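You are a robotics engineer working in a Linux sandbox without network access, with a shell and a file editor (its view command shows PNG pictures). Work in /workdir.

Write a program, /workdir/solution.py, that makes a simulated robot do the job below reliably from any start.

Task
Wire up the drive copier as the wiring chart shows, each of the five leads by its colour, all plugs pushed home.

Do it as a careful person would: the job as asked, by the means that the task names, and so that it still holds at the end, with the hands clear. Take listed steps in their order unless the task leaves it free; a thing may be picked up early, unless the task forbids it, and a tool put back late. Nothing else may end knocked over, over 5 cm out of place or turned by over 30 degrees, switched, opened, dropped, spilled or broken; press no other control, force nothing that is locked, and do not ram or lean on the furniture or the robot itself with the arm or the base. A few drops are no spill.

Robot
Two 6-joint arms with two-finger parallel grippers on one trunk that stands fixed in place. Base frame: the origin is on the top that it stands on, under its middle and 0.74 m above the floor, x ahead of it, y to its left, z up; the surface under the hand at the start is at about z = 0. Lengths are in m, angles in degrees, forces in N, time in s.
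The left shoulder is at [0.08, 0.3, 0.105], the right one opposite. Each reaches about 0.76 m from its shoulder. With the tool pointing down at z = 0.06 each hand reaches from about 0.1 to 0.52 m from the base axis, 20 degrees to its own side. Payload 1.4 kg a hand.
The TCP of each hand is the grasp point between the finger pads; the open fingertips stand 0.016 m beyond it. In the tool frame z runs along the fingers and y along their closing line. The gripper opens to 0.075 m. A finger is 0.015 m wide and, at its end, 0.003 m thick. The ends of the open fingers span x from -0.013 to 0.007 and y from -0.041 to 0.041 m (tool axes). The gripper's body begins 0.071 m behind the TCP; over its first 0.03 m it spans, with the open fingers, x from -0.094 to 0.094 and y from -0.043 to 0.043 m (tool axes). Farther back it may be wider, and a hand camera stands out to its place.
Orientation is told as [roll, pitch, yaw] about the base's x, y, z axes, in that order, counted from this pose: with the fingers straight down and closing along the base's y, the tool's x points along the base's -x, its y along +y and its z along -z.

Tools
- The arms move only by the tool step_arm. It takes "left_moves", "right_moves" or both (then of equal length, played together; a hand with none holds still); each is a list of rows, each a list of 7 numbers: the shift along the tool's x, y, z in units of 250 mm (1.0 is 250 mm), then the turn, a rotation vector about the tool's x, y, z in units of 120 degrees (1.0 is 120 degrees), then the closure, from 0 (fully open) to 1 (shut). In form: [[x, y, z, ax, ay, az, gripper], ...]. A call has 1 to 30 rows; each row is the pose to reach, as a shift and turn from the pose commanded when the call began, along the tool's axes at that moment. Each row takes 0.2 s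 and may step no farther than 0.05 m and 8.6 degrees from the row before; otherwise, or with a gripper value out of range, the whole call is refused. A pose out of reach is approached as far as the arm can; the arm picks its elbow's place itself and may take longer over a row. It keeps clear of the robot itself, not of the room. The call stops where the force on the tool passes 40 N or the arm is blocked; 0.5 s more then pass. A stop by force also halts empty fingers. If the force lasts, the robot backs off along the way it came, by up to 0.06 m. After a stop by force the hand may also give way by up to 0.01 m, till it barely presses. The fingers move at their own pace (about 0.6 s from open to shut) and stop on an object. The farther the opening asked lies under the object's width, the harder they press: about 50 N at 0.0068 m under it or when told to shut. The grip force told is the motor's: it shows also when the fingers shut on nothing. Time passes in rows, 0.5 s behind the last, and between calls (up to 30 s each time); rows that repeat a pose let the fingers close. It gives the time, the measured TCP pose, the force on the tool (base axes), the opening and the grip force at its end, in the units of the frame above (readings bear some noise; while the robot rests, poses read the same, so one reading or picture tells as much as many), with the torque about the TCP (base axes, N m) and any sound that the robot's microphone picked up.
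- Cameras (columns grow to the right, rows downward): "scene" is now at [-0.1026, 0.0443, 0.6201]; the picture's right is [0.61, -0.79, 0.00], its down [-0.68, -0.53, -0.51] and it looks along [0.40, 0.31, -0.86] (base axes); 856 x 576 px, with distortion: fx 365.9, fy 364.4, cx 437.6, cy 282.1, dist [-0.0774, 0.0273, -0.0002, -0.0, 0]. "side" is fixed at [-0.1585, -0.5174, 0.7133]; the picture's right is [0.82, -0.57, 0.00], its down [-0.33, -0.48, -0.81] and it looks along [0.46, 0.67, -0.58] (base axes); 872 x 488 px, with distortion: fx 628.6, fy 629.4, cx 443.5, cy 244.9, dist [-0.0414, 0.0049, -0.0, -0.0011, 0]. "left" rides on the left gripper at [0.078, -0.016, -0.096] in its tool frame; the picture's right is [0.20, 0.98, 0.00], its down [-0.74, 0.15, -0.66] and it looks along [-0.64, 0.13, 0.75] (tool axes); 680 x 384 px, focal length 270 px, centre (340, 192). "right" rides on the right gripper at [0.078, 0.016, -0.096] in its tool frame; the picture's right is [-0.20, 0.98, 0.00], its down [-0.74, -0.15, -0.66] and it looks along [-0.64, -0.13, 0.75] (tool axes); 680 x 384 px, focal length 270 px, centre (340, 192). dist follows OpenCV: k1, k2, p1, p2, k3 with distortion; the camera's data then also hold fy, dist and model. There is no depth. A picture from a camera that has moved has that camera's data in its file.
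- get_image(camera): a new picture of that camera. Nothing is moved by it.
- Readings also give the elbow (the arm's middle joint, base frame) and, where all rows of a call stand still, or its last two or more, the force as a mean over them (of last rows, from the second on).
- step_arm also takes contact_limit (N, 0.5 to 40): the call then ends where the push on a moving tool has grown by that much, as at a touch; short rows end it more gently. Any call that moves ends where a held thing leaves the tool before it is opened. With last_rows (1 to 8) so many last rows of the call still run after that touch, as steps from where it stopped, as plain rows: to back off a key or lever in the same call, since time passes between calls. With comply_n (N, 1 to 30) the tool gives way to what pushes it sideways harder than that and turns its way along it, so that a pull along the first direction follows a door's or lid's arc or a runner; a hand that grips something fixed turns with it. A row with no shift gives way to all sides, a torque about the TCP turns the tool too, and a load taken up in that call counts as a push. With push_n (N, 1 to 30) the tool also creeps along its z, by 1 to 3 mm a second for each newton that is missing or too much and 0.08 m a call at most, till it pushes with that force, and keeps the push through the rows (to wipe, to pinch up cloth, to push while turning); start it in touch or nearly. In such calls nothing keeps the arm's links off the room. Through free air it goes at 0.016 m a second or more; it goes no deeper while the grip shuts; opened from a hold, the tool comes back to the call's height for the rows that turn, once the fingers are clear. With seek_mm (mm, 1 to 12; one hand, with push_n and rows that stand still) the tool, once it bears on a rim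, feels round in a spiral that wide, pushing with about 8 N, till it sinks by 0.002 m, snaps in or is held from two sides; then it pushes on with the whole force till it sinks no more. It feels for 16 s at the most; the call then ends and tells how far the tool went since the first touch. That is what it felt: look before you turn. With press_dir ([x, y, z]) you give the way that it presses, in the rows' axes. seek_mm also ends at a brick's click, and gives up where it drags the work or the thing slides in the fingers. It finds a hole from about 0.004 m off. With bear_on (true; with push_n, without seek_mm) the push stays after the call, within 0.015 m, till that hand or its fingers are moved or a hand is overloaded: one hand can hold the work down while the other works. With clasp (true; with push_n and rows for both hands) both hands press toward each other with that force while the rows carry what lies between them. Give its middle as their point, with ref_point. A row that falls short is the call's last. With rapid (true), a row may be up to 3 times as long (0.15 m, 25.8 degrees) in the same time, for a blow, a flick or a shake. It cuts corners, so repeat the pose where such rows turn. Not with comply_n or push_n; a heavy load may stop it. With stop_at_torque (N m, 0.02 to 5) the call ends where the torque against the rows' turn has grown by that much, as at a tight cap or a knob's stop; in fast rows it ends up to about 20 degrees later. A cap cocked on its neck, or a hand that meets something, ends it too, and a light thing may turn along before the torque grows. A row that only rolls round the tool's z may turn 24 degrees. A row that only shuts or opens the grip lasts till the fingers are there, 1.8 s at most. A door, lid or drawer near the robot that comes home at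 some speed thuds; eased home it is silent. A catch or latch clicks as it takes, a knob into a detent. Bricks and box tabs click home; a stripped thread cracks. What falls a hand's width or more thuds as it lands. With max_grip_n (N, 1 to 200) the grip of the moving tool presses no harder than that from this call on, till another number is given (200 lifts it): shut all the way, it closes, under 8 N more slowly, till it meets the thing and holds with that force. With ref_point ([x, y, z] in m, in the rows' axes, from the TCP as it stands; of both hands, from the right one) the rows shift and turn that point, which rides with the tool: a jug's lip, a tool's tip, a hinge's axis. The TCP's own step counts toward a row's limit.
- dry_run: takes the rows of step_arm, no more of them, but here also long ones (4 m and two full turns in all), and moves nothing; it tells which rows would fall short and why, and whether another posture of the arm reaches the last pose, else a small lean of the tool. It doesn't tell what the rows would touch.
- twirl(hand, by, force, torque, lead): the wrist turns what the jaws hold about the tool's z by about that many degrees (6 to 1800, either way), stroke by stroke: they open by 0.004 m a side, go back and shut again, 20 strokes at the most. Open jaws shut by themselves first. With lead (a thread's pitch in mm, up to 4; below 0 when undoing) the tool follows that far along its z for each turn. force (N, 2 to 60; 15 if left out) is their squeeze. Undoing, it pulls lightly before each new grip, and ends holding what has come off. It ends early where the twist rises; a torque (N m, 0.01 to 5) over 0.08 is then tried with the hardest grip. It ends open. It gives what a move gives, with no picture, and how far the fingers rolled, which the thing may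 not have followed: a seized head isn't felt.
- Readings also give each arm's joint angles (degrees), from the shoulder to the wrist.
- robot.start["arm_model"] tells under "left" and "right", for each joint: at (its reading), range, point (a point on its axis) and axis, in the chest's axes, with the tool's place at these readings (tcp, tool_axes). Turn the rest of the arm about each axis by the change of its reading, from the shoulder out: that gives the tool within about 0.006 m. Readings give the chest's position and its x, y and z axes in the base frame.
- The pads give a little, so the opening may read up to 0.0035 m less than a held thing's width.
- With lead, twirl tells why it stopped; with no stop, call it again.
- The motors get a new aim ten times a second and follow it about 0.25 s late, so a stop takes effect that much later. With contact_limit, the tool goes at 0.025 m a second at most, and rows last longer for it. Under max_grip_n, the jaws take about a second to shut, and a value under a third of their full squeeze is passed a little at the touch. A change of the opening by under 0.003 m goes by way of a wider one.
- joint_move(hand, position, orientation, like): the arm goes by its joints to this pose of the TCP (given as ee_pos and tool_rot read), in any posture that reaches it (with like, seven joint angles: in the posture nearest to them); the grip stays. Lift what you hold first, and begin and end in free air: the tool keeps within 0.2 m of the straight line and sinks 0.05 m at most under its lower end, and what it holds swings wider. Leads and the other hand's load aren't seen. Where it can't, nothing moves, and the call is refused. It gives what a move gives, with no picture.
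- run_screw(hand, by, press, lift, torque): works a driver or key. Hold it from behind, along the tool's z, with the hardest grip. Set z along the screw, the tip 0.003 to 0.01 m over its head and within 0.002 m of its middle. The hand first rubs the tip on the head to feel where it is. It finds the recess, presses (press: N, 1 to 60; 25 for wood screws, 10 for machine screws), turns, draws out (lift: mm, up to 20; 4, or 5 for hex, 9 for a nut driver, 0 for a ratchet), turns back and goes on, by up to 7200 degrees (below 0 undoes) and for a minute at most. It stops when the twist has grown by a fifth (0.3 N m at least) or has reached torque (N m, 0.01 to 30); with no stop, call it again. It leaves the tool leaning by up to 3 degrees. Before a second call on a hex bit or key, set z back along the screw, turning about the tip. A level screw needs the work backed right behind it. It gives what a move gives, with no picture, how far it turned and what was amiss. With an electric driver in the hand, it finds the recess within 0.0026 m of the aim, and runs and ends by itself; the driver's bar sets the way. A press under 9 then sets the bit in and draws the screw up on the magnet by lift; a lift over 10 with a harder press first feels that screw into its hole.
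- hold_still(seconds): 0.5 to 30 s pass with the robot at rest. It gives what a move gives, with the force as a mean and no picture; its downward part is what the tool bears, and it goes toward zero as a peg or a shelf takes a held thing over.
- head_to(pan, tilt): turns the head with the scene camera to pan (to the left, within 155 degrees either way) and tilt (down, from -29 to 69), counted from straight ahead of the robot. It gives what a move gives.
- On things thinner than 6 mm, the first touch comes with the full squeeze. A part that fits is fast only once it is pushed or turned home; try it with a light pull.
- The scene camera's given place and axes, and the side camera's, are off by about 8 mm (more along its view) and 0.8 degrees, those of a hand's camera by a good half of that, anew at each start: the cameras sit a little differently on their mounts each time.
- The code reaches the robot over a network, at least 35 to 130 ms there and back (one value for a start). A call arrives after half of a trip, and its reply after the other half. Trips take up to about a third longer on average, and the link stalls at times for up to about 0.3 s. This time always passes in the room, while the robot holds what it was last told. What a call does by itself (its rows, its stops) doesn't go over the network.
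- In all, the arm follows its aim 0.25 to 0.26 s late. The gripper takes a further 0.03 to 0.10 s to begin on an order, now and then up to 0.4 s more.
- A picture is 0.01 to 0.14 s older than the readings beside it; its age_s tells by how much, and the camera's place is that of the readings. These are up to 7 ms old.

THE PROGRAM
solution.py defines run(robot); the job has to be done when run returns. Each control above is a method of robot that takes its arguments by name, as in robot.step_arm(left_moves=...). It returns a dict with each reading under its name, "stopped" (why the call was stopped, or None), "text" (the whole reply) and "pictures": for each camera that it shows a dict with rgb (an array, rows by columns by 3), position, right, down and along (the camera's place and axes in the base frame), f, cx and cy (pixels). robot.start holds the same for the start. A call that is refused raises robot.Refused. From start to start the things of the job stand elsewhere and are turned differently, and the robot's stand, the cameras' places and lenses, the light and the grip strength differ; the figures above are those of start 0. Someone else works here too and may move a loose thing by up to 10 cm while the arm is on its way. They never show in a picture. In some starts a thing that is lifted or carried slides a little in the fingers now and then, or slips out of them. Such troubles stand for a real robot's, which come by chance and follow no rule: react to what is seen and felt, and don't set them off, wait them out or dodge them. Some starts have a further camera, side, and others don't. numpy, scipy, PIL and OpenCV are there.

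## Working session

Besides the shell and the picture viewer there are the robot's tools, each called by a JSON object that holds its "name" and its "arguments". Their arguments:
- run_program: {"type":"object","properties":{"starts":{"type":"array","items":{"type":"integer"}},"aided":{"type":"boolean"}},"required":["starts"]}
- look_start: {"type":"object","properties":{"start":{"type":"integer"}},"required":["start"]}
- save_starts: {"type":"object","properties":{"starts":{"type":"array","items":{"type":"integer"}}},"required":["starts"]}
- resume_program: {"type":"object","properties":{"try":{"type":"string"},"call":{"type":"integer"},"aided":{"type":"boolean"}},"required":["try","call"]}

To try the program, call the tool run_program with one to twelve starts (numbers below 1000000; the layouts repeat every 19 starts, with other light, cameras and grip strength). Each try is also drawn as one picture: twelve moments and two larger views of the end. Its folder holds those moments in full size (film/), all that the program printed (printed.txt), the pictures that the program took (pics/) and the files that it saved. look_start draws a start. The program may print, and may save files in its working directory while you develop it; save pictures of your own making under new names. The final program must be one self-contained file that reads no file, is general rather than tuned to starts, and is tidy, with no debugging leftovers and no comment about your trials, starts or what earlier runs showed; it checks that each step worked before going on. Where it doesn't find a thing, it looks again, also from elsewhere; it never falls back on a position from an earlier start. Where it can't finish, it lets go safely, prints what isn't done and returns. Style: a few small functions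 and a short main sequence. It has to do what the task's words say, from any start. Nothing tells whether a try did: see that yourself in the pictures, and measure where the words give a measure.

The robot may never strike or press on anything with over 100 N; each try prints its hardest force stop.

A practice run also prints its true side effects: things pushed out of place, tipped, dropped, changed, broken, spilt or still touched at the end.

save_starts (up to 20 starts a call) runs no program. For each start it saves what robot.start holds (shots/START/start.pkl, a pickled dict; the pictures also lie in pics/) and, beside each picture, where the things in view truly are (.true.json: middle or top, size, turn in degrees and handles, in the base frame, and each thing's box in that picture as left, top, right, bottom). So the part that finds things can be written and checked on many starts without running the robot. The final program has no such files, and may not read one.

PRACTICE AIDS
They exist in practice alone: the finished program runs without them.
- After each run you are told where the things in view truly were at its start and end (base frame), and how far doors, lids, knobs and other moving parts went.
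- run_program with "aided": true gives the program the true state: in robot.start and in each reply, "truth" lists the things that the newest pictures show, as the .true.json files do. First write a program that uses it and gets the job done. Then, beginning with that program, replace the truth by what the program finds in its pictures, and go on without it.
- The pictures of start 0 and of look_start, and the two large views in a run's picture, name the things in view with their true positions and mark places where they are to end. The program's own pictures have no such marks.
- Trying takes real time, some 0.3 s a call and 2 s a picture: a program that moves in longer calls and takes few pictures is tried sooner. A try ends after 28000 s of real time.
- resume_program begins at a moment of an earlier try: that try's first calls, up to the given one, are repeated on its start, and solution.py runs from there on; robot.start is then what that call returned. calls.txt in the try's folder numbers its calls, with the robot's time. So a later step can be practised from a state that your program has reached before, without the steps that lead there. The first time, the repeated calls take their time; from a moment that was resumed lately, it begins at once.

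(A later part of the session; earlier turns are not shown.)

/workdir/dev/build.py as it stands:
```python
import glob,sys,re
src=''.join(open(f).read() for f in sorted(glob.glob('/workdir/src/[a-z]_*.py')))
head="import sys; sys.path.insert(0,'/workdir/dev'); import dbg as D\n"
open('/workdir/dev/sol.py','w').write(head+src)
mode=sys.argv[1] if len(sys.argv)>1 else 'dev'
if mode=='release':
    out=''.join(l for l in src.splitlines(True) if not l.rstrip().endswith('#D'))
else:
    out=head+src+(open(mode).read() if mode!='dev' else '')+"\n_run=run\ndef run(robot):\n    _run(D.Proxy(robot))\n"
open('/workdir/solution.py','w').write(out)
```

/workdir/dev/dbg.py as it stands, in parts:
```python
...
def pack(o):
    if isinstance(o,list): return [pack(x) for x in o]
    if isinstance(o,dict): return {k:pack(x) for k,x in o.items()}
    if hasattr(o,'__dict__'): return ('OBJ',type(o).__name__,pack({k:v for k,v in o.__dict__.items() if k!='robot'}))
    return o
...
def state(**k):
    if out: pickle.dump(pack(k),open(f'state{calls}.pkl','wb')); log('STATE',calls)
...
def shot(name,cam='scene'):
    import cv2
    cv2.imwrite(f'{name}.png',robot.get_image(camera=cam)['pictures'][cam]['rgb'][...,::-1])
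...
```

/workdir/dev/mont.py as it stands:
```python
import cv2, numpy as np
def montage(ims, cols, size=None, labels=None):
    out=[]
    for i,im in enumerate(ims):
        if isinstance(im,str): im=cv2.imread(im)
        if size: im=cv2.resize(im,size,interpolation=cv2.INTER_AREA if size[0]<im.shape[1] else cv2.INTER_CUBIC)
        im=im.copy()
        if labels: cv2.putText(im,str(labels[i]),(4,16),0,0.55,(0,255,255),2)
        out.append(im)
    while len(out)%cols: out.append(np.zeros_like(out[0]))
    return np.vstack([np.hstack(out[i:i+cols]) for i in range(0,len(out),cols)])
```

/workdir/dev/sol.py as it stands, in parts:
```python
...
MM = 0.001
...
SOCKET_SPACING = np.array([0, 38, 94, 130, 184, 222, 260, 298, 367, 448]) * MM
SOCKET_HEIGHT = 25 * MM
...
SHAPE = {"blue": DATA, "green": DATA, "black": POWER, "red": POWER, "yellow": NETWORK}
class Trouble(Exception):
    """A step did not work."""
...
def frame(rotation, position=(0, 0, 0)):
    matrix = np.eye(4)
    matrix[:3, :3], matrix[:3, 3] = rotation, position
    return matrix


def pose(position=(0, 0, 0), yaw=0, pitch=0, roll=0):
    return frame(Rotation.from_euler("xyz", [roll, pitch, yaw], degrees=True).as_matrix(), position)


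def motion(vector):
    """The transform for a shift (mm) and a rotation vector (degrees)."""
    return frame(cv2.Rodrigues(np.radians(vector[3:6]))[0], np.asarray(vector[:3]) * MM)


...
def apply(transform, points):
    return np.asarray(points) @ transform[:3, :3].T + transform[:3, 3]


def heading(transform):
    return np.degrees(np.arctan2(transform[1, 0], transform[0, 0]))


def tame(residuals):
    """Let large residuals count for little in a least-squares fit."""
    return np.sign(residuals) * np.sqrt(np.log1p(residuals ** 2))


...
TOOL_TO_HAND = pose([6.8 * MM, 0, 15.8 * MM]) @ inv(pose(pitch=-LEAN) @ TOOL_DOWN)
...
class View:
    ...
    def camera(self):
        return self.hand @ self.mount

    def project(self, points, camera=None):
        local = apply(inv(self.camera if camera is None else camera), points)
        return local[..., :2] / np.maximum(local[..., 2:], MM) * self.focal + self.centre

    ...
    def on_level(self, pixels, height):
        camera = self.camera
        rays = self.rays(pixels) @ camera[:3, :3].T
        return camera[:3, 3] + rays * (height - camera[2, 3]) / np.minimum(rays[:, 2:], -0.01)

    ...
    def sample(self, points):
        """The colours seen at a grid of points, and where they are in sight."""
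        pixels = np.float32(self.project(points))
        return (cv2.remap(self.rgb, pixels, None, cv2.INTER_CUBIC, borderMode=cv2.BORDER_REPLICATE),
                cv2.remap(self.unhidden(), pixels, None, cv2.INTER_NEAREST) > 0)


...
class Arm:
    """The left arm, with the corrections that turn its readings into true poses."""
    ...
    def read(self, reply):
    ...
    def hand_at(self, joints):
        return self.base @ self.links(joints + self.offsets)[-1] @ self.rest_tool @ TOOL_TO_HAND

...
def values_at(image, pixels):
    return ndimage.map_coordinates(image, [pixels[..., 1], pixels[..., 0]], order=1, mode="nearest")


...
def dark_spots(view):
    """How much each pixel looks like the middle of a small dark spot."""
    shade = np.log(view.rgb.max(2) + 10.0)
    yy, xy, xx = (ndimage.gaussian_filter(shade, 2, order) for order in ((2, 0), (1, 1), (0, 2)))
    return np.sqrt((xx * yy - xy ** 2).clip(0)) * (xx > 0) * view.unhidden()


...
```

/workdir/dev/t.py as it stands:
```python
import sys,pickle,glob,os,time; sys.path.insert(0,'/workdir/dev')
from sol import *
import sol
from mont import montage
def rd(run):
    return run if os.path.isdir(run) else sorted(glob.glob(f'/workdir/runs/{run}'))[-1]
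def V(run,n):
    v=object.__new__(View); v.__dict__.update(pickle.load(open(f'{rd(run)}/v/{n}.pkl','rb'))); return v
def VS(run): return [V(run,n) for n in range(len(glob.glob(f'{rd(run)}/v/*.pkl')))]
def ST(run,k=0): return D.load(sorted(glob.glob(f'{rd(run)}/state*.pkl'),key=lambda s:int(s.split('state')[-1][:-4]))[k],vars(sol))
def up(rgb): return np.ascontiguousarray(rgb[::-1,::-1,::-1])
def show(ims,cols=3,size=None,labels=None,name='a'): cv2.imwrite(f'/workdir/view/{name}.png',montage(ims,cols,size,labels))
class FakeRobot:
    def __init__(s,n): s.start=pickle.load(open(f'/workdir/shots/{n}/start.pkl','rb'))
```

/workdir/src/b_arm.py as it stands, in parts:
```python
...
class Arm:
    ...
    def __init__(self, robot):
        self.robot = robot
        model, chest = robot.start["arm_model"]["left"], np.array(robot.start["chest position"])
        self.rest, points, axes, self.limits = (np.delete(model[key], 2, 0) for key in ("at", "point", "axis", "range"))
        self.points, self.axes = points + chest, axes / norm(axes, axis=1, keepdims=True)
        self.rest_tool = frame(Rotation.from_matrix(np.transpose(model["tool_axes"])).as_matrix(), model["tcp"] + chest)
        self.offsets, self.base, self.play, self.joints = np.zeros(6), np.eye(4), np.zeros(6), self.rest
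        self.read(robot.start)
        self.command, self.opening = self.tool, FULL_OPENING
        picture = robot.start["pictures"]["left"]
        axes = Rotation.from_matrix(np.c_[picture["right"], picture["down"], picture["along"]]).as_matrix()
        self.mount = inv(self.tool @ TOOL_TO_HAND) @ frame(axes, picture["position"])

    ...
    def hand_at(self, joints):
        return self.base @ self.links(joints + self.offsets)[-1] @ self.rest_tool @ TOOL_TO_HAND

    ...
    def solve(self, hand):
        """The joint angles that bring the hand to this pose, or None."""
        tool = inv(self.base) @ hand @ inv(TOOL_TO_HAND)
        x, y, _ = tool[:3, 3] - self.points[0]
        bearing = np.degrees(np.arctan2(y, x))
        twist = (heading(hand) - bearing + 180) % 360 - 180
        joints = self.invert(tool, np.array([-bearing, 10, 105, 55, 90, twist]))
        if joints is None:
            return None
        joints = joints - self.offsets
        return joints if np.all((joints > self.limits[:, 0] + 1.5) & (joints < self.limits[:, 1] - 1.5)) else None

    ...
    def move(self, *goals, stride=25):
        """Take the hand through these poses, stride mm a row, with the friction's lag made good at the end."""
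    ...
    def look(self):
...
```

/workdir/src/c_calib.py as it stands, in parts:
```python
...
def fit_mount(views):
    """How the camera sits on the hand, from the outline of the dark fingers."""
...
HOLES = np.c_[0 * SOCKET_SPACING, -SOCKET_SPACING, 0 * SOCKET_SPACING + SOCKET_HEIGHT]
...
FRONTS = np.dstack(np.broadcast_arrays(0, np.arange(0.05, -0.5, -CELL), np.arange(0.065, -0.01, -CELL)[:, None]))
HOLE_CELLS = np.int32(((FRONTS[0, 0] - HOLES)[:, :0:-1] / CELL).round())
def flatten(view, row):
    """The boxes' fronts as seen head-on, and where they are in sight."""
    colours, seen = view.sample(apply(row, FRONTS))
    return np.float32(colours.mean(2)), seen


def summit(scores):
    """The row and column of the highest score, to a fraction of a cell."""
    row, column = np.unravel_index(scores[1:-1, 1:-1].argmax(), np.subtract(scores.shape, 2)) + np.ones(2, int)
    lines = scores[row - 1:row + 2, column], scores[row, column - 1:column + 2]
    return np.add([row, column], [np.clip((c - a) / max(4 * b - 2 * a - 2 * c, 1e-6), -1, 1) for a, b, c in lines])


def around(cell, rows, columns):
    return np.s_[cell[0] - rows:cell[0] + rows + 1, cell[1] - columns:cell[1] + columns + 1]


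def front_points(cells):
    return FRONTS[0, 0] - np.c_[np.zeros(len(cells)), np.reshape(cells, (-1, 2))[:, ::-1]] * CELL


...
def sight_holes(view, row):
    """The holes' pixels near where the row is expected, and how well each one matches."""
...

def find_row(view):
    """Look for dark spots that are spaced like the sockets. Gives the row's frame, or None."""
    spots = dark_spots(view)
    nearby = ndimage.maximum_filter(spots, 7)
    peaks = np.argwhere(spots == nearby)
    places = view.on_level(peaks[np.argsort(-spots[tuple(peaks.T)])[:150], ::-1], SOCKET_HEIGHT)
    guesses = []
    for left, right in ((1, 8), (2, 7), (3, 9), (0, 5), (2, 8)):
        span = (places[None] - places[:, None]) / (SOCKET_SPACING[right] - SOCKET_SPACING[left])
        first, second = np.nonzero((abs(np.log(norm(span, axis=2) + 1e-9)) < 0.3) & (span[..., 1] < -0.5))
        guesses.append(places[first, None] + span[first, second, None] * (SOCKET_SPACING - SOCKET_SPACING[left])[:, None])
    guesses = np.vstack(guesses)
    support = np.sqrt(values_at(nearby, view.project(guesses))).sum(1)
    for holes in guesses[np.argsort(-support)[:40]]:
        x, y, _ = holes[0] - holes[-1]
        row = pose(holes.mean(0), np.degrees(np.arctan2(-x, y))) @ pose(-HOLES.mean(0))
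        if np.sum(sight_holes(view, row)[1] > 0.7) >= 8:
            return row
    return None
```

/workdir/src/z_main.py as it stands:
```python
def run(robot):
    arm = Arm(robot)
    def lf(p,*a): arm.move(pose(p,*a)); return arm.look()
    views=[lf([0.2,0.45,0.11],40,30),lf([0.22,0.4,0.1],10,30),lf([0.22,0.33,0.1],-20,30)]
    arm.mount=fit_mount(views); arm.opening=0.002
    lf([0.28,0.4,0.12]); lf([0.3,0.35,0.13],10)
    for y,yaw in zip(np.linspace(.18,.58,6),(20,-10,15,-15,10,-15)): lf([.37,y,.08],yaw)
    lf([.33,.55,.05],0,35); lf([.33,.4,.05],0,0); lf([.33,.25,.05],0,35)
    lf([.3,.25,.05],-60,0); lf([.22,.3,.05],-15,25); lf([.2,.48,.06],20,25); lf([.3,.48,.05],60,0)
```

View /workdir/view/a.png

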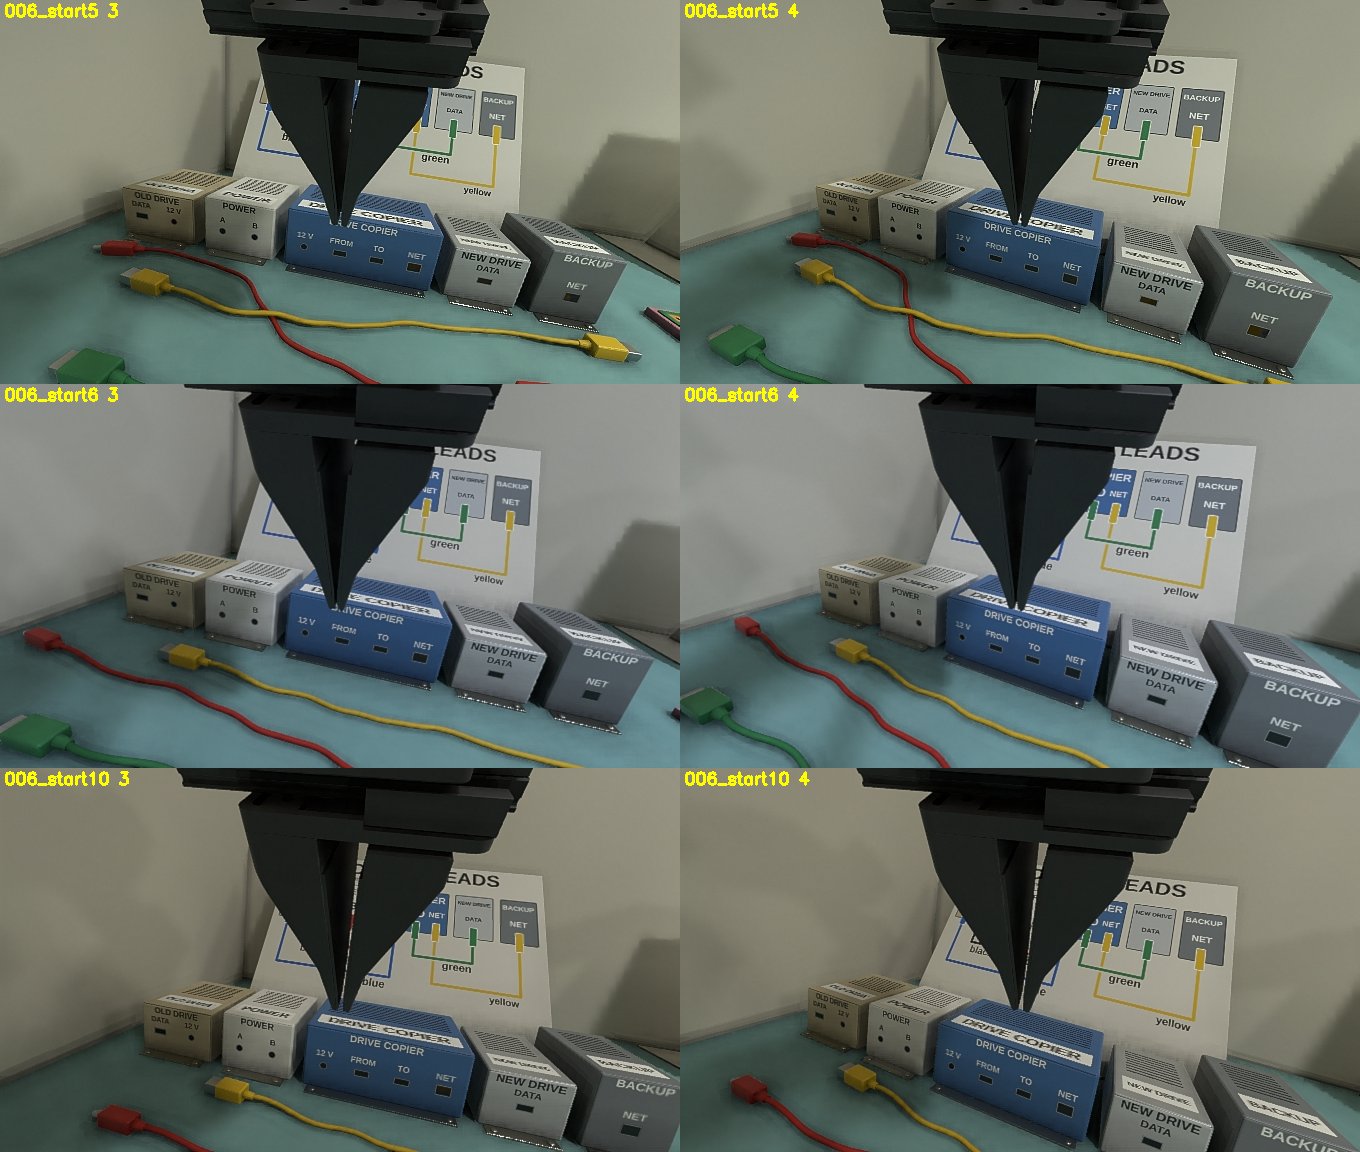

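```bash
cd /workdir && cat > dev/e1.py <<'E'
from t import *
ims=[];lab=[]
for run in ['006_start5','006_start6','006_start10']:
    vs=VS(run)
    for n in (3,):
        view=vs[n]
        spots = dark_spots(view)
        nearby = ndimage.maximum_filter(spots, 7)
        peaks = np.argwhere(spots == nearby)
        pk=peaks[np.argsort(-spots[tuple(peaks.T)])[:150], ::-1]
        places = view.on_level(pk, SOCKET_HEIGHT)
        guesses = []
        for left, right in ((1, 8), (2, 7), (3, 9), (0, 5), (2, 8)):
            span = (places[None] - places[:, None]) / (SOCKET_SPACING[right] - SOCKET_SPACING[left])
            first, second = np.nonzero((abs(np.log(norm(span, axis=2) + 1e-9)) < 0.3) & (span[..., 1] < -0.5))
            guesses.append(places[first, None] + span[first, second, None] * (SOCKET_SPACING - SOCKET_SPACING[left])[:, None])
        guesses = np.vstack(guesses)
        support = np.sqrt(values_at(nearby, view.project(guesses))).sum(1)
        im=view.rgb.copy()
        for p in pk: cv2.circle(im,tuple(p),1,(0,255,255),-1)
        g=guesses[support.argmax()]
        print(len(guesses),np.sort(support)[::-1][:8],g[0],g[-1],norm(g[0]-g[-1]))
        for p in view.project(g): cv2.circle(im,tuple(np.int32(p.round())),7,(255,0,255),1)
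        ims.append(up(im)); ims.append(up(np.uint8(np.dstack([spots/spots.max()*255]*3))))
show(ims,2)
E
cd dev && python3 e1.py
```

```text
10565 [2.7  2.68 2.68 2.64 2.61 2.53 2.49 2.37] [0.44 0.67 0.02] [0.43 0.17 0.02] 0.5000972105368753
9978 [2.49 2.47 2.46 2.39 2.35 2.34 2.32 2.3 ] [13.5  -3.59  3.19] [13.41 -4.08  2.89] 0.5778669182811903
11250 [2.91 2.91 2.91 2.9  2.9  2.9  2.9  2.86] [0.37 0.59 0.02] [0.37 0.18 0.02] 0.41279688154792715
```

View /workdir/view/a.png

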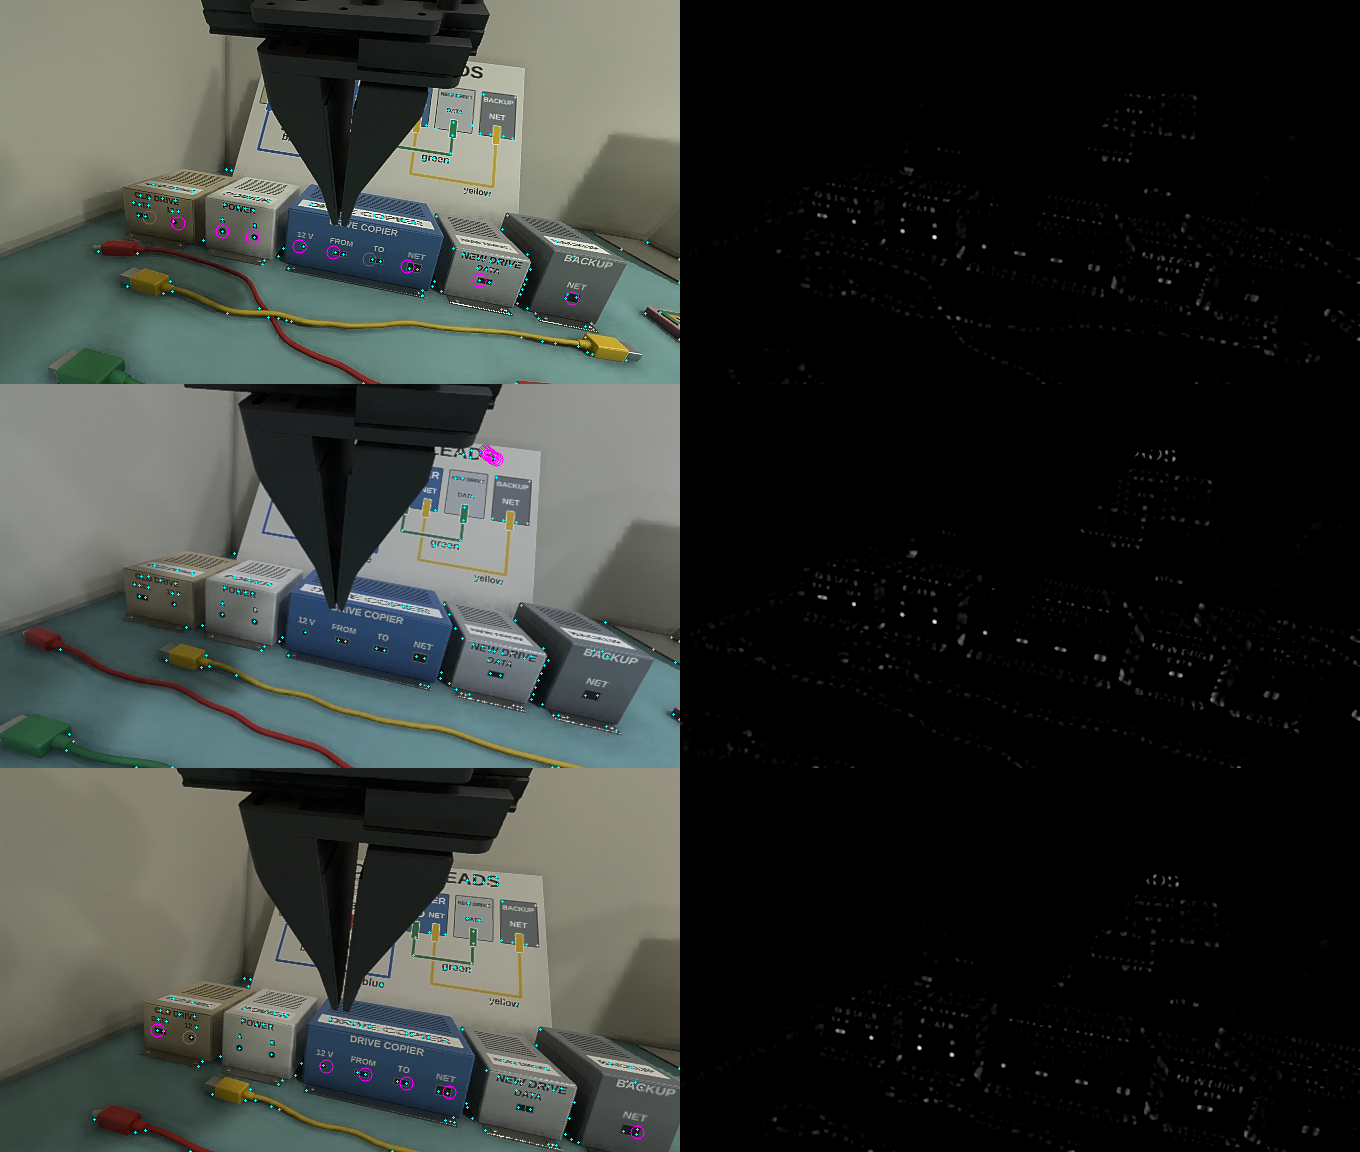

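```bash
cd /workdir && python3 - <<'E'
s=open('src/c_calib.py').read()
i=s.index('def find_row')
s=s[:i]+'''def find_row(view):
    """Look for dark spots that are spaced like the sockets. Gives the row's frame as this view has it, or None."""
    spots = dark_spots(view)
    nearby = ndimage.gaussian_filter(np.sqrt(ndimage.maximum_filter(spots, 5)), 1)
    peaks = np.argwhere(spots == ndimage.maximum_filter(spots, 7))
    eye = view.camera[:3, 3]
    places = view.on_level(peaks[np.argsort(-spots[tuple(peaks.T)])[:120], ::-1], SOCKET_HEIGHT) - eye
    places = places[norm(places, axis=1) < 0.7]
    guesses = []
    for (left, right), slant in product(((1, 8), (2, 7), (3, 9), (0, 5), (2, 8)), np.arange(0.85, 1.16, 0.03)):
        span = (places[None] * slant - places[:, None]) / (SOCKET_SPACING[right] - SOCKET_SPACING[left])
        scale = norm(span, axis=2)
        pairs = np.nonzero((abs(scale - 1.05) < 0.3) & (span[..., 1] < -0.5))
        holes = places[pairs[0], None] + span[pairs][:, None] * (SOCKET_SPACING - SOCKET_SPACING[left])[:, None]
        guesses.append(eye + holes / scale[pairs][:, None, None])
    guesses = np.vstack(guesses)
    for holes in guesses[np.argsort(-values_at(nearby, view.project(guesses)).sum(1))[:20]]:
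        x, y, z = (holes[0] - holes[-1]) / SOCKET_SPACING[-1]
        row = pose(holes[0], np.degrees(np.arctan2(-x, y)), roll=np.degrees(np.arcsin(z))) @ pose(-HOLES[0])
        if np.sum(sight_holes(view, row)[1] > 0.7) >= 8:
            return row
    return None


'''
open('src/c_calib.py','w').write(s)
E
python3 dev/build.py && cat > dev/e1.py <<'E'
from t import *
ims=[];lab=[]
for run in ['006_start5','006_start6','006_start10']:
    vs=VS(run)
    for n in (3,4):
        v=vs[n]; t=time.time(); row=find_row(v); print(run,n,time.time()-t, None if row is None else (row[:3,3]*1e3,heading(row)))
        if row is not None:
            px,sc=sight_holes(v,row); print(sc)
            ims.append(v.sample(apply(row,FRONTS))[0][...,::-1].copy())
show(ims,1)
E
cd dev && python3 e1.py
```

```text
006_start5 3 0.17311763763427734 (array([392.7 , 631.8 ,  26.84]), np.float64(1.3950304458819158))
[0.98 0.95 0.97 0.96 0.75 0.77 0.77 0.72 0.98 0.87]
006_start5 4 0.14188790321350098 (array([393.35, 622.03,  24.68]), np.float64(2.088748672499751))
[0.96 0.96 0.98 0.98 0.74 0.77 0.76 0.7  0.97 0.77]
006_start6 3 0.12838363647460938 (array([409.21, 632.1 ,  23.05]), np.float64(-0.5071316769312708))
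[0.99 0.97 0.98 0.97 0.84 0.86 0.86 0.82 0.99 0.91]
006_start6 4 0.12502670288085938 (array([412.16, 627.21,  17.94]), np.float64(-0.8220868120260851))
[0.97 0.97 0.98 0.98 0.82 0.84 0.84 0.82 0.99 0.85]
006_start10 3 0.1522355079650879 (array([394.73, 607.07, -14.56]), np.float64(-0.7399879127278687))
[0.98 0.98 0.97 0.98 0.82 0.82 0.83 0.82 0.99 0.93]
006_start10 4 0.12201523780822754 (array([395.24, 617.27, -10.06]), np.float64(-1.7577589108629765))
[0.97 0.98 0.98 0.98 0.83 0.81 0.81 0.8  0.02 0.  ]
```

View /workdir/view/a.png

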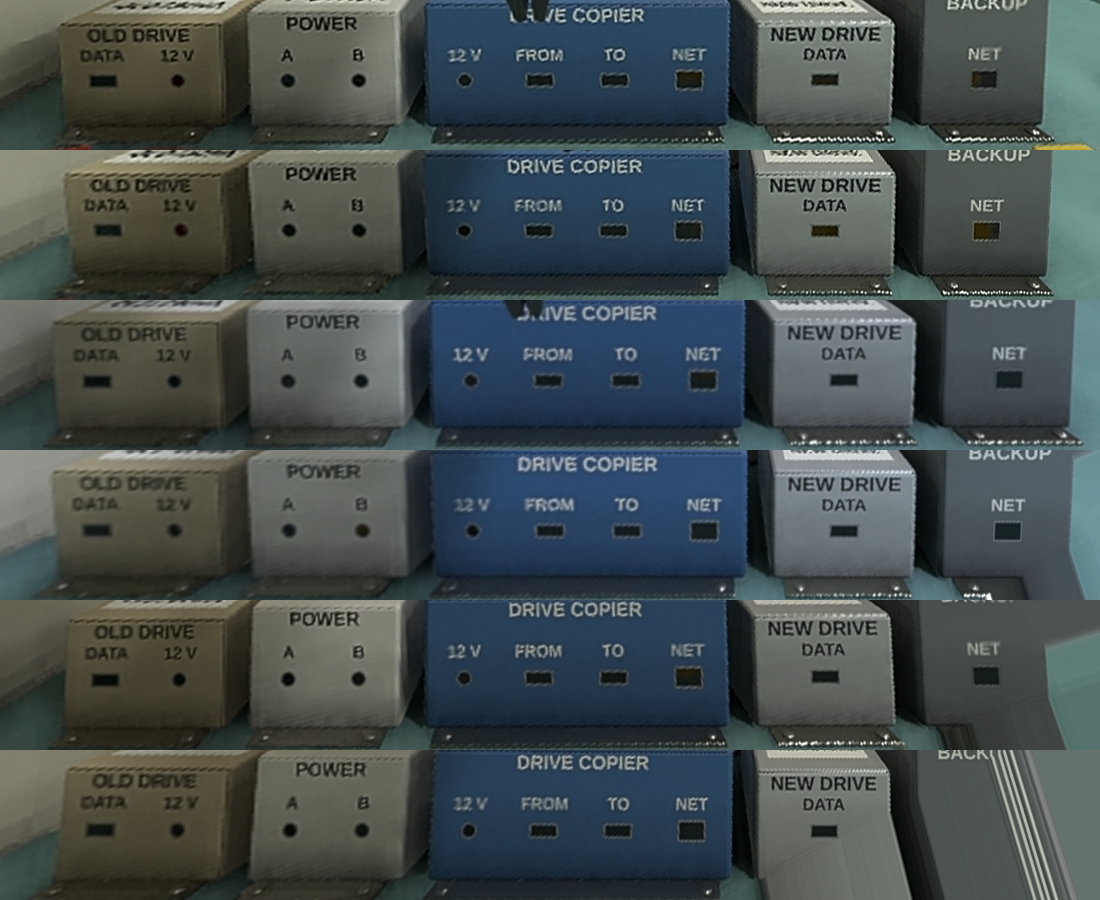

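```bash
cd /workdir && python3 - <<'E'
s=open('src/c_calib.py').read()
s=s.replace("np.float32(colours.mean(2)), seen","np.float32(colours.mean(2) + colours.max(2)) / 2, seen")
s+='''JOINT_DOUBT = np.array([0.01, 0.7, 0.7, 3, 1.5, 2])  # how far off the joints may read, in degrees
JOINT_SLACK = np.array([0.07, 0.07, 0.07, 0.15, 0.15, 0.15])  # and how much that changes between poses
MOUNT_DOUBT = np.array([0.6, 0.6, 0.8, 0.25, 0.25, 0.25])


def calibrate(arm, mount, row, sightings):
    """Fit the arm's corrections to the holes as seen in several views. Gives the row's frame."""
    level = pose(row[:3, 3] * [1, 1, 0], heading(row))

    def residuals(x):
        arm.offsets, arm.mount = x[:6] * JOINT_DOUBT, mount @ motion(x[6:12] * MOUNT_DOUBT)
        arm.base = pose([0, 0, x[12] * 15 * MM])
        row[:] = level @ motion([*x[13:15] * 100, 0, 0, 0, x[15] * 20])
        misses = []
        for (view, pixels, scores), slack in zip(sightings, x[16:].reshape(-1, 6)):
            view.hand, view.mount = arm.hand_at(view.joints + slack * JOINT_SLACK), arm.mount
            misses.append((view.project(apply(row, HOLES)) - pixels)[scores > 0.75].ravel())
        misses = np.concatenate(misses) / 0.25
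        return np.r_[x, misses / (1 + (misses / 2) ** 2) ** 0.25]

    fit = least_squares(residuals, np.zeros(16 + 6 * len(sightings)), ftol=1e-4)
    residuals(fit.x)
    D.log("calib", len(sightings), arm.offsets, fit.x[6:12] * MOUNT_DOUBT, arm.base[2, 3] * 1e3, row[:2, 3] * 1e3, heading(row), "slack", fit.x[16:].std(), "px", fit.fun[len(fit.x):].std() / 4)  #D
    return row


'''
open('src/c_calib.py','w').write(s)
E
python3 dev/build.py && cat > dev/e1.py <<'E'
from t import *
ims=[];lab=[]
for st in (5,6,10):
    vs=VS(f'006_start{st}'); arm=Arm(FakeRobot(st)); mount=vs[3].mount
    row=find_row(vs[3]); S=[]
    for v in vs[3:]:
        if S: v.hand,v.mount=arm.hand_at(v.joints),arm.mount
        px,sc=sight_holes(v,row); S.append((v,px,sc)); t=time.time()
        print(v.n,(sc>.75).sum(),sc[sc>.3],'pred err',norm((v.project(apply(row,HOLES))-px)[sc>.75],axis=1).mean().round(1),end=' ')
        row=calibrate(arm,mount,row,S)
    print(time.time()-t)
    # refine holes
    out=[]
    for i in range(10):
        f=lambda x: np.concatenate([v.project(apply(row,HOLES[i]+x*MM))-px[i] for v,px,sc in S if sc[i]>.75])
        out.append(least_squares(f,np.zeros(3),loss='soft_l1',f_scale=.3).x)
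    print(np.array(out).T)
    pickle.dump(D.pack(dict(arm=arm,row=row,vs=vs)),open(f'cal{st}.pkl','wb'))
E
cd dev && python3 e1.py | cut -c1-260
```

```text
3 10 [0.98 0.95 0.97 0.96 0.84 0.85 0.85 0.8  0.98 0.87] pred err 2.6 calib 1 [ 0.    0.16  0.19  2.1  -0.27  0.51] [ 0.   -0.01  0.01  0.01 -0.   -0.01] -8.2825 [385.34 625.32] 1.6443 slack 0.0181 px 0.0286
4 10 [0.97 0.97 0.98 0.98 0.84 0.87 0.87 0.81 0.98 0.78] pred err 3.9 calib 2 [-0.   -0.13  0.25  3.81 -0.35 -1.07] [-0.03 -0.    0.07  0.01 -0.04  0.  ] -4.2349 [382.79 619.25] 0.2652 slack 0.1328 px 0.041
5 9 [0.95 0.95 0.94 0.95 0.79 0.93 0.94 0.81 0.95 0.65] pred err 4.3 calib 3 [ 0.   -0.09  0.13  4.32 -0.01 -1.12] [-0.07 -0.01 -0.01  0.08 -0.15 -0.07] -2.5983 [379.37 619.39] 0.344 slack 0.2756 px 0.0445
6 5 [0.85 0.84 0.85 0.73 0.96 0.8 ] pred err 1.1 calib 4 [-0.    0.02 -0.05  4.46 -0.15 -1.45] [ 0.04  0.02  0.1   0.13 -0.1  -0.08] -2.8902 [380.84 618.89] 0.0353 slack 0.2692 px 0.0538
7 9 [0.96 0.94 0.98 0.98 0.81 0.82 0.81 0.83 0.97] pred err 1.2 calib 5 [ 0.    0.05  0.04  4.38 -0.2  -1.51] [ 0.1   0.02  0.03  0.18 -0.08 -0.09] -2.1464 [380.82 618.95] -0.0004 slack 0.3056 px 0.0522
8 8 [0.97 0.97 0.98 0.65 0.86 0.87 0.84 0.98 0.85] pred err 1.6 calib 6 [-0.    0.07  0.11  4.3  -0.17 -1.5 ] [ 0.08  0.02  0.08  0.16 -0.11 -0.11] -1.9582 [381.25 618.9 ] -0.0418 slack 0.3448 px 0.051
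9 7 [0.97 0.96 0.93 0.98 0.78 0.84 0.85 0.63] pred err 3.2 calib 7 [-0.    0.16  0.24  4.16 -0.17 -1.63] [ 0.16  0.03  0.19  0.2  -0.13 -0.16] -0.9004 [381.97 618.93] -0.1686 slack 0.3962 px 0.0507
10 8 [0.97 0.97 0.98 0.98 0.87 0.86 0.94 0.89] pred err 2.3 calib 8 [-0.    0.29  0.39  3.91 -0.15 -1.62] [ 0.25  0.02  0.37  0.2  -0.1  -0.19] 0.1139 [382.36 619.25] -0.145 slack 0.5162 px 0.0532
11 5 [0.96 0.98 0.9  0.88 0.89] pred err 2.2 calib 9 [-0.    0.38  0.48  3.76 -0.24 -1.62] [ 0.14  0.86  0.47  0.12 -0.09 -0.15] -0.0965 [382.97 619.19] -0.166 slack 0.6388 px 0.0689
12 8 [0.95 0.98 0.96 0.97 0.66 0.86 0.83 0.98 0.85] pred err 0.5 calib 10 [ 0.    0.36  0.42  3.84 -0.23 -1.62] [ 0.12  0.87  0.45  0.15 -0.09 -0.14] -0.3413 [382.84 619.18] -0.1783 slack 0.6173 px 0.0698
13 5 [0.96 0.96 0.89 0.89 0.84 0.56 0.52] pred err 4.4 calib 11 [-0.    0.33  0.42  3.87 -0.26 -1.79] [ 0.21  1.32  0.13  0.13 -0.08 -0.19] -1.0012 [383.   619.11] -0.3044 slack 0.7097 px 0.0744
14 1 [0.74 0.98] pred err 1.7 calib 12 [ 0.    0.34  0.43  3.84 -0.29 -1.83] [ 0.25  1.3  -0.04  0.17 -0.05 -0.18] -0.7604 [382.87 619.09] -0.3333 slack 0.6889 px 0.0745
15 5 [0.96 0.97 0.86 0.85 0.75] pred err 1.8 calib 13 [ 0.    0.38  0.44  3.8  -0.33 -1.86] [ 0.2   1.26  0.01  0.15 -0.05 -0.15] -0.5315 [383.2  618.98] -0.3757 slack 0.6898 px 0.1034
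16 5 [0.88 0.86 0.87 0.84 0.98] pred err 1.4 calib 14 [ 0.    0.4   0.49  3.76 -0.33 -1.9 ] [ 0.25  1.23  0.02  0.18 -0.04 -0.17] -0.0765 [383.16 619.07] -0.3988 slack 0.6719 px 0.1024
17 3 [0.98 0.82 0.79] pred err 1.7 calib 15 [ 0.    0.44  0.49  3.76 -0.38 -1.89] [ 0.18  1.21 -0.1   0.27 -0.02 -0.11] 0.3498 [382.98 618.88] -0.4174 slack 0.6585 px 0.1019
2.2901151180267334
[[ 0.05 -0.02 -0.03  0.    0.01  0.01  0.03  0.07 -0.06 -0.08]
 [ 0.07 -0.02  0.    0.   -0.   -0.03 -0.03  0.01  0.03  0.1 ]
 [-0.03  0.03  0.04  0.02  0.03 -0.04 -0.05 -0.04  0.01  0.06]]
3 10 [0.99 0.98 0.97 0.97 0.91 0.92 0.92 0.89 0.99 0.92] pred err 2.5 calib 1 [ 0.    0.16  0.19  2.3  -0.44  0.69] [ 0.   -0.01  0.01  0.01 -0.   -0.02] -6.5568 [392.82 619.04] -0.2434 slack 0.0225 px 0.0627
4 10 [0.96 0.98 0.98 0.98 0.87 0.91 0.91 0.89 0.99 0.87] pred err 2.8 calib 2 [0.   0.07 0.18 3.1  0.39 1.11] [ 0.02 -0.    0.02  0.02  0.01 -0.02] -3.1307 [384.15 620.66] 0.5099 slack 0.1177 px 0.0534
5 10 [0.93 0.95 0.94 0.95 0.89 0.95 0.97 0.87 0.99 0.87] pred err 3.5 calib 3 [-0.    0.02  0.25  3.46  0.6   1.02] [-0.01 -0.01 -0.03  0.05 -0.04 -0.06] -1.3679 [381.35 620.47] 0.5294 slack 0.2156 px 0.049
6 6 [0.89 0.9  0.9  0.86 0.98 0.88] pred err 0.9 calib 4 [-0.    0.09  0.36  3.34  0.62  1.01] [-0.08  0.01  0.14  0.15 -0.03 -0.01] -0.1716 [381.38 620.49] 0.5178 slack 0.2407 px 0.0588
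7 9 [0.97 0.94 0.97 0.97 0.89 0.92 0.89 0.88 0.98] pred err 1.0 calib 5 [0.   0.11 0.56 3.14 0.6  0.92] [ 0.04  0.    0.01  0.21 -0.02 -0.06] 1.0891 [381.38 620.68] 0.4606 slack 0.2955 px 0.0552
8 7 [0.47 0.98 0.98 0.75 0.9  0.92 0.9  0.99 0.92] pred err 1.3 calib 6 [-0.    0.12  0.55  3.12  0.59  0.92] [ 0.05 -0.   -0.03  0.2  -0.01 -0.05] 0.9887 [381.63 620.59] 0.43 slack 0.3222 px 0.053
9 7 [0.98 0.98 0.94 0.99 0.85 0.9  0.92] pred err 2.3 calib 7 [-0.    0.14  0.57  3.12  0.64  0.95] [ 0.05 -0.01 -0.01  0.2  -0.03 -0.08] 1.059 [381.55 620.69] 0.4526 slack 0.3554 px 0.0528
10 8 [0.98 0.98 0.98 0.99 0.93 0.92 0.97 0.93] pred err 1.2 calib 8 [0.   0.2  0.64 3.   0.61 0.95] [ 0.1  -0.02  0.08  0.18  0.01 -0.07] 1.5514 [381.68 620.79] 0.4661 slack 0.4056 px 0.0547
11 5 [0.98 0.98 0.94 0.93 0.93] pred err 3.4 calib 9 [-0.    0.22  0.67  2.94  0.57  1.04] [-0.06  0.86 -0.03  0.1  -0.   -0.02] 0.6944 [381.67 620.7 ] 0.5199 slack 0.58 px 0.0634
12 7 [0.94 0.99 0.97 0.98 0.92 0.89 0.99] pred err 0.9 calib 10 [0.   0.22 0.73 2.88 0.57 1.03] [-0.07  0.86 -0.05  0.09 -0.   -0.01] 0.8497 [381.75 620.67] 0.5062 slack 0.5593 px 0.064
13 5 [0.95 0.97 0.93 0.93 0.87 0.68] pred err 3.9 calib 11 [-0.    0.2   0.69  2.91  0.57  0.94] [-0.02  1.25 -0.28  0.08 -0.02 -0.05] 0.2601 [381.79 620.75] 0.4483 slack 0.615 px 0.0662
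14 2 [0.86 0.99] pred err 1.7 calib 12 [-0.    0.22  0.7   2.89  0.63  0.91] [ 0.09  1.28 -0.43  0.18  0.   -0.09] 0.5955 [381.4  620.98] 0.4533 slack 0.5911 px 0.0677
15 4 [0.96 0.96 0.92 0.91] pred err 1.1 calib 13 [-0.    0.24  0.7   2.88  0.61  0.88] [ 0.08  1.31 -0.4   0.19  0.01 -0.08] 0.7553 [381.52 620.95] 0.4305 slack 0.5768 px 0.0668
16 4 [0.93 0.93 0.93 0.9 ] pred err 0.2 calib 14 [-0.    0.24  0.7   2.88  0.61  0.89] [ 0.06  1.35 -0.4   0.2   0.01 -0.08] 0.711 [381.49 620.94] 0.4343 slack 0.5539 px 0.0659
17 4 [0.96 0.98 0.87 0.88] pred err 2.6 calib 15 [0.   0.27 0.74 2.84 0.55 0.87] [ 0.07  1.33 -0.61  0.28  0.05 -0.04] 1.2164 [381.23 620.87] 0.4138 slack 0.5522 px 0.0648
1.851093053817749
[[ 0.05 -0.02  0.01  0.01 -0.   -0.02  0.03  0.01  0.    0.04]
 [ 0.03 -0.01  0.02  0.01  0.03 -0.03 -0.04  0.03 -0.01 -0.02]
 [-0.03  0.01  0.    0.01  0.02 -0.   -0.03 -0.01 -0.   -0.04]]
3 10 [0.98 0.98 0.97 0.98 0.9  0.89 0.9  0.88 0.99 0.93] pred err 3.2 calib 1 [-0.   -0.11 -0.16 -1.12 -0.21  0.12] [-0.    0.02 -0.01 -0.01 -0.   -0.  ] 10.2628 [407.54 612.97] -1.1496 slack 0.0099 px 0.0407
4 8 [0.97 0.98 0.98 0.98 0.91 0.91 0.91 0.89 0.5 ] pred err 8.2 calib 2 [-0.    0.16 -0.19 -3.75 -1.22  1.14] [ 0.01 -0.01 -0.05  0.01  0.02 -0.01] 0.8937 [421.37 616.3 ] -0.7508 slack 0.3275 px 0.0372
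5 10 [0.95 0.95 0.96 0.95 0.88 0.94 0.96 0.89 0.98 0.85] pred err 2.0 calib 3 [-0.    0.16 -0.15 -3.47 -1.34  0.81] [ 0.02 -0.   -0.03  0.02  0.01 -0.01] 2.0815 [420.99 615.26] -1.0185 slack 0.4095 px 0.0391
6 6 [0.88 0.87 0.86 0.83 0.99 0.86] pred err 2.5 calib 4 [ 0.    0.19  0.03 -3.64 -1.33  0.78] [-0.02 -0.01 -0.11  0.11  0.04  0.03] 3.5204 [420.95 615.05] -1.086 slack 0.4528 px 0.042
7 8 [0.97 0.97 0.97 0.98 0.88 0.9  0.9  0.86] pred err 2.1 calib 5 [ 0.    0.17 -0.39 -3.2  -1.3   0.96] [-0.15 -0.03 -0.11  0.15  0.03  0.08] 1.8427 [419.9  615.04] -0.9382 slack 0.481 px 0.0469
8 8 [0.98 0.98 0.98 0.82 0.88 0.89 0.86 0.99] pred err 1.2 calib 6 [ 0.    0.11 -0.52 -3.05 -1.26  1.04] [-0.11  0.01  0.04  0.17  0.09  0.1 ] 1.0217 [419.42 615.33] -0.8484 slack 0.4934 px 0.0479
9 4 [0.98 0.98 0.98 0.98] pred err 2.2 calib 7 [-0.    0.07 -0.7  -2.78 -1.19  1.18] [-0.18 -0.02 -0.07  0.19  0.07  0.12] 0.4324 [418.06 615.5 ] -0.702 slack 0.4939 px 0.0477
10 7 [0.99 0.98 0.98 0.99 0.89 0.94 0.97] pred err 0.6 calib 8 [-0.    0.07 -0.72 -2.74 -1.15  1.26] [-0.16  0.02  0.02  0.18  0.1   0.14] 0.3185 [417.57 615.73] -0.611 slack 0.5017 px 0.0491
11 3 [0.98 0.91 0.9 ] pred err 3.1 calib 9 [-0.   -0.03 -0.82 -2.59 -1.04  1.45] [-0.29  0.44 -0.36  0.12  0.05  0.14] -1.2069 [416.49 615.88] -0.454 slack 0.5622 px 0.0581
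12 9 [0.98 0.98 0.99 0.97 0.83 0.9  0.91 0.85 0.98] pred err 0.8 calib 10 [ 0.   -0.02 -0.65 -2.8  -1.08  1.41] [-0.28  0.47 -0.37  0.08  0.06  0.14] -0.6124 [416.88 615.81] -0.4906 slack 0.5554 px 0.0575
13 6 [0.97 0.97 0.9  0.89 0.82 0.86] pred err 0.9 calib 11 [-0.    0.   -0.68 -2.78 -1.07  1.39] [-0.31  0.83 -0.27  0.06  0.04  0.13] -1.0929 [417.2  615.83] -0.5174 slack 0.5517 px 0.0552
14 2 [0.8  0.99] pred err 3.7 calib 12 [ 0.    0.02 -0.66 -2.82 -0.96  1.41] [-0.28  0.89 -0.6   0.22  0.02  0.1 ] -0.5647 [416.42 615.98] -0.4852 slack 0.5601 px 0.0614
15 5 [0.98 0.96 0.88 0.9  0.84] pred err 0.8 calib 13 [ 0.    0.04 -0.65 -2.83 -0.97  1.41] [-0.32  0.85 -0.57  0.23  0.02  0.12] -0.3574 [416.48 615.92] -0.4929 slack 0.5446 px 0.0844
16 4 [0.9  0.9  0.92 0.87] pred err 2.6 calib 14 [ 0.    0.04 -0.73 -2.78 -0.98  1.44] [-0.35  0.87 -0.56  0.2   0.02  0.13] -0.8054 [416.61 615.85] -0.4815 slack 0.5609 px 0.0853
17 3 [0.95 0.98 0.81] pred err 1.4 calib 15 [ 0.    0.03 -0.69 -2.83 -0.96  1.44] [-0.3   0.87 -0.69  0.21  0.02  0.11] -0.6729 [416.41 615.98] -0.4679 slack 0.5479 px 0.0848
2.604872703552246
[[ 0.04  0.01 -0.01  0.03  0.02 -0.05 -0.    0.02 -0.01  0.1 ]
 [-0.   -0.01  0.01  0.04  0.03 -0.07 -0.01  0.04 -0.   -0.07]
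 [-0.04 -0.01 -0.01 -0.02  0.01  0.03 -0.01 -0.03  0.03 -0.05]]
```

```bash
cd /workdir && python3 - <<'E'
s=open('src/b_arm.py').read()
s=s.replace("self.offsets, self.base, self.play, self.joints = np.zeros(6), np.eye(4), np.zeros(6), self.rest","self.offsets, self.base, self.to_hand = np.zeros(6), np.eye(4), TOOL_TO_HAND\n        self.play, self.joints = np.zeros(6), self.rest")
s=s.replace("@ self.rest_tool @ TOOL_TO_HAND","@ self.rest_tool @ self.to_hand").replace("hand @ inv(TOOL_TO_HAND)","hand @ inv(self.to_hand)")
open('src/b_arm.py','w').write(s)
s=open('src/c_calib.py').read()
i=s.index('JOINT_DOUBT =')
s=s[:i]+'''JOINT_DOUBT = np.array([0.01, 0.7, 0.7, 3, 1.5, 2])  # how far off the joints may read, in degrees
JOINT_SLACK = np.array([0.07, 0.07, 0.07, 0.15, 0.15, 0.15])  # and how much that changes between poses
HAND_DOUBT = np.array([0.8, 0.6, 0.8, 0.25, 0.25, 0.25])


def calibrate(arm, row, sightings):
    """Fit the arm's corrections to the holes as seen in several views. Gives the row's frame."""
    def correct(x):
        arm.offsets, arm.to_hand = x[:6] * JOINT_DOUBT, TOOL_TO_HAND @ motion(x[6:12] * HAND_DOUBT)
        arm.base = pose([0, 0, x[12] * 5 * MM])
        for (view, _, _), slack in zip(sightings, x[16:].reshape(-1, 6)):
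            view.hand = arm.hand_at(view.joints + slack * JOINT_SLACK)
        return pose([*row[:2, 3] + x[13:15] / 10, 0], heading(row) + x[15] * 20)

    def residuals(x):
        holes = apply(correct(x), HOLES)
        misses = np.vstack([(view.project(holes) - pixels)[scores > 0.75] for view, pixels, scores in sightings])
        return np.r_[x, 4 * misses.ravel() / (1 + 4 * misses.ravel() ** 2) ** 0.25]

    fit = least_squares(residuals, np.zeros(16 + 6 * len(sightings)), ftol=1e-4)
    D.log("calib", len(sightings), arm.offsets, fit.x[6:12] * HAND_DOUBT, arm.base[2, 3] * 1e3, row[:2, 3] * 1e3, heading(row), "slack", fit.x[16:].std(), "px", fit.fun[len(fit.x):].std() / 4)  #D
    return correct(fit.x)


class Sockets:
    """The row of sockets: where it is, and what the boxes' fronts look like."""

    def __init__(self, arm):
        self.row, sightings = self.search(arm), []
        stations = [(-0.1, -0.27, 0.13, 10, 0), (-0.04, -0.44, 0.09, 20, 0), (-0.04, -0.36, 0.08, -10, 0),
                    (-0.07, -0.33, 0.05, 0, 30), (-0.04, -0.2, 0.08, 10, 0), (-0.04, -0.04, 0.08, -15, 0),
                    (-0.07, -0.08, 0.05, 0, 30), (-0.09, -0.14, 0.05, 45, 0), (-0.09, -0.3, 0.05, -40, 0)]
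        for station in [None] + stations:
            if station:
                arm.move(self.row @ pose(station[:3], *station[3:]))
            view = arm.look()
            sightings.append((view, *sight_holes(view, self.row)))
            if len(sightings) in (1, 2, 3, 5, len(stations) + 1):
                self.row = calibrate(arm, self.row, sightings)
        images, weights = np.swapaxes([flatten(view, self.row) for view, _, _ in sightings], 0, 1)
        weights = ndimage.gaussian_filter(ndimage.minimum_filter(weights, (1, 13, 13)), (0, 2, 2))
        weights /= [norm(apply(self.row, FRONTS) - view.camera[:3, 3], axis=2) ** 4 for view, _, _ in sightings]
        self.fronts = np.float32(np.average(images, 0, weights + 1e-9))

    @staticmethod
    def search(arm):
        for position, yaw in product([(0.28, 0.4, 0.12), (0.24, 0.34, 0.13), (0.24, 0.46, 0.13)], (0, -20, 20)):
            arm.move(pose(position, yaw))
            row = find_row(arm.look())
            if row is not None:
                return row
        raise Trouble("the sockets are not in sight")

    def mouth(self, index):
        return self.row @ pose(HOLES[index])

    def locate(self, view):
        """Correct a view's pose by the holes and labels that it shows. Gives the view."""
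        image, seen = flatten(view, self.row)
        cells, shifts = [], []
        for cell in np.vstack([HOLE_CELLS, HOLE_CELLS - [27, 0]]):
            if seen[around(cell, 11, 20)].all():
                scores = cv2.matchTemplate(image[around(cell, 23, 32)], self.fronts[around(cell, 11, 20)], cv2.TM_CCOEFF_NORMED)
                if scores.max() > 0.8:
                    cells.append(cell)
                    shifts.append(summit(scores) - 12)
        if len(cells) >= 3:
            points = apply(self.row, front_points(cells))
            pixels = view.project(apply(self.row, front_points(np.add(cells, shifts))))
            fit = least_squares(lambda x: np.r_[x[:3] / 0.8, x[3:] / 0.25, 2 * tame(
                (view.project(points, view.hand @ motion(x) @ view.mount) - pixels).ravel() / 0.5)], np.zeros(6))
            view.hand = view.hand @ motion(fit.x)
            D.log("locate", len(cells), fit.x, np.median(abs(fit.fun[6:])) / 4)  #D
        return view


def prepare(arm):
    """Find how the camera sits on the hand, then close the fingers for a freer view."""
    views = []
    for position, yaw in (((0.2, 0.45, 0.11), 40), ((0.22, 0.4, 0.1), 10), ((0.22, 0.33, 0.1), -20)):
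        arm.move(pose(position, yaw, 30))
        views.append(arm.look())
    arm.mount, arm.opening = fit_mount(views), 2 * MM


'''
open('src/c_calib.py','w').write(s)
open('src/z_main.py','w').write('''def run(robot):
    arm = Arm(robot)
    prepare(arm)
    sockets = Sockets(arm)
    arm.move(pose([.25,.4,.1],0,20))
    D.state(arm=arm, sockets=sockets)
    for p,yaw,pitch in (((.24,.52,.12),70,25),((.3,.5,.12),40,25),((.17,.53,.12),90,25),((.3,.38,.12),0,25),((.2,.38,.12),0,30),((.3,.22,.12),-50,25),((.2,.18,.12),-80,25)):
        try: arm.move(pose(p,yaw,pitch)); sockets.locate(arm.look())
        except Trouble as e: D.log(e,p)
    D.shot('scene')
    for c in SHAPE: D.log(c,D.tr(c))
''')
E
python3 dev/build.py
```

```text
(no output)
```

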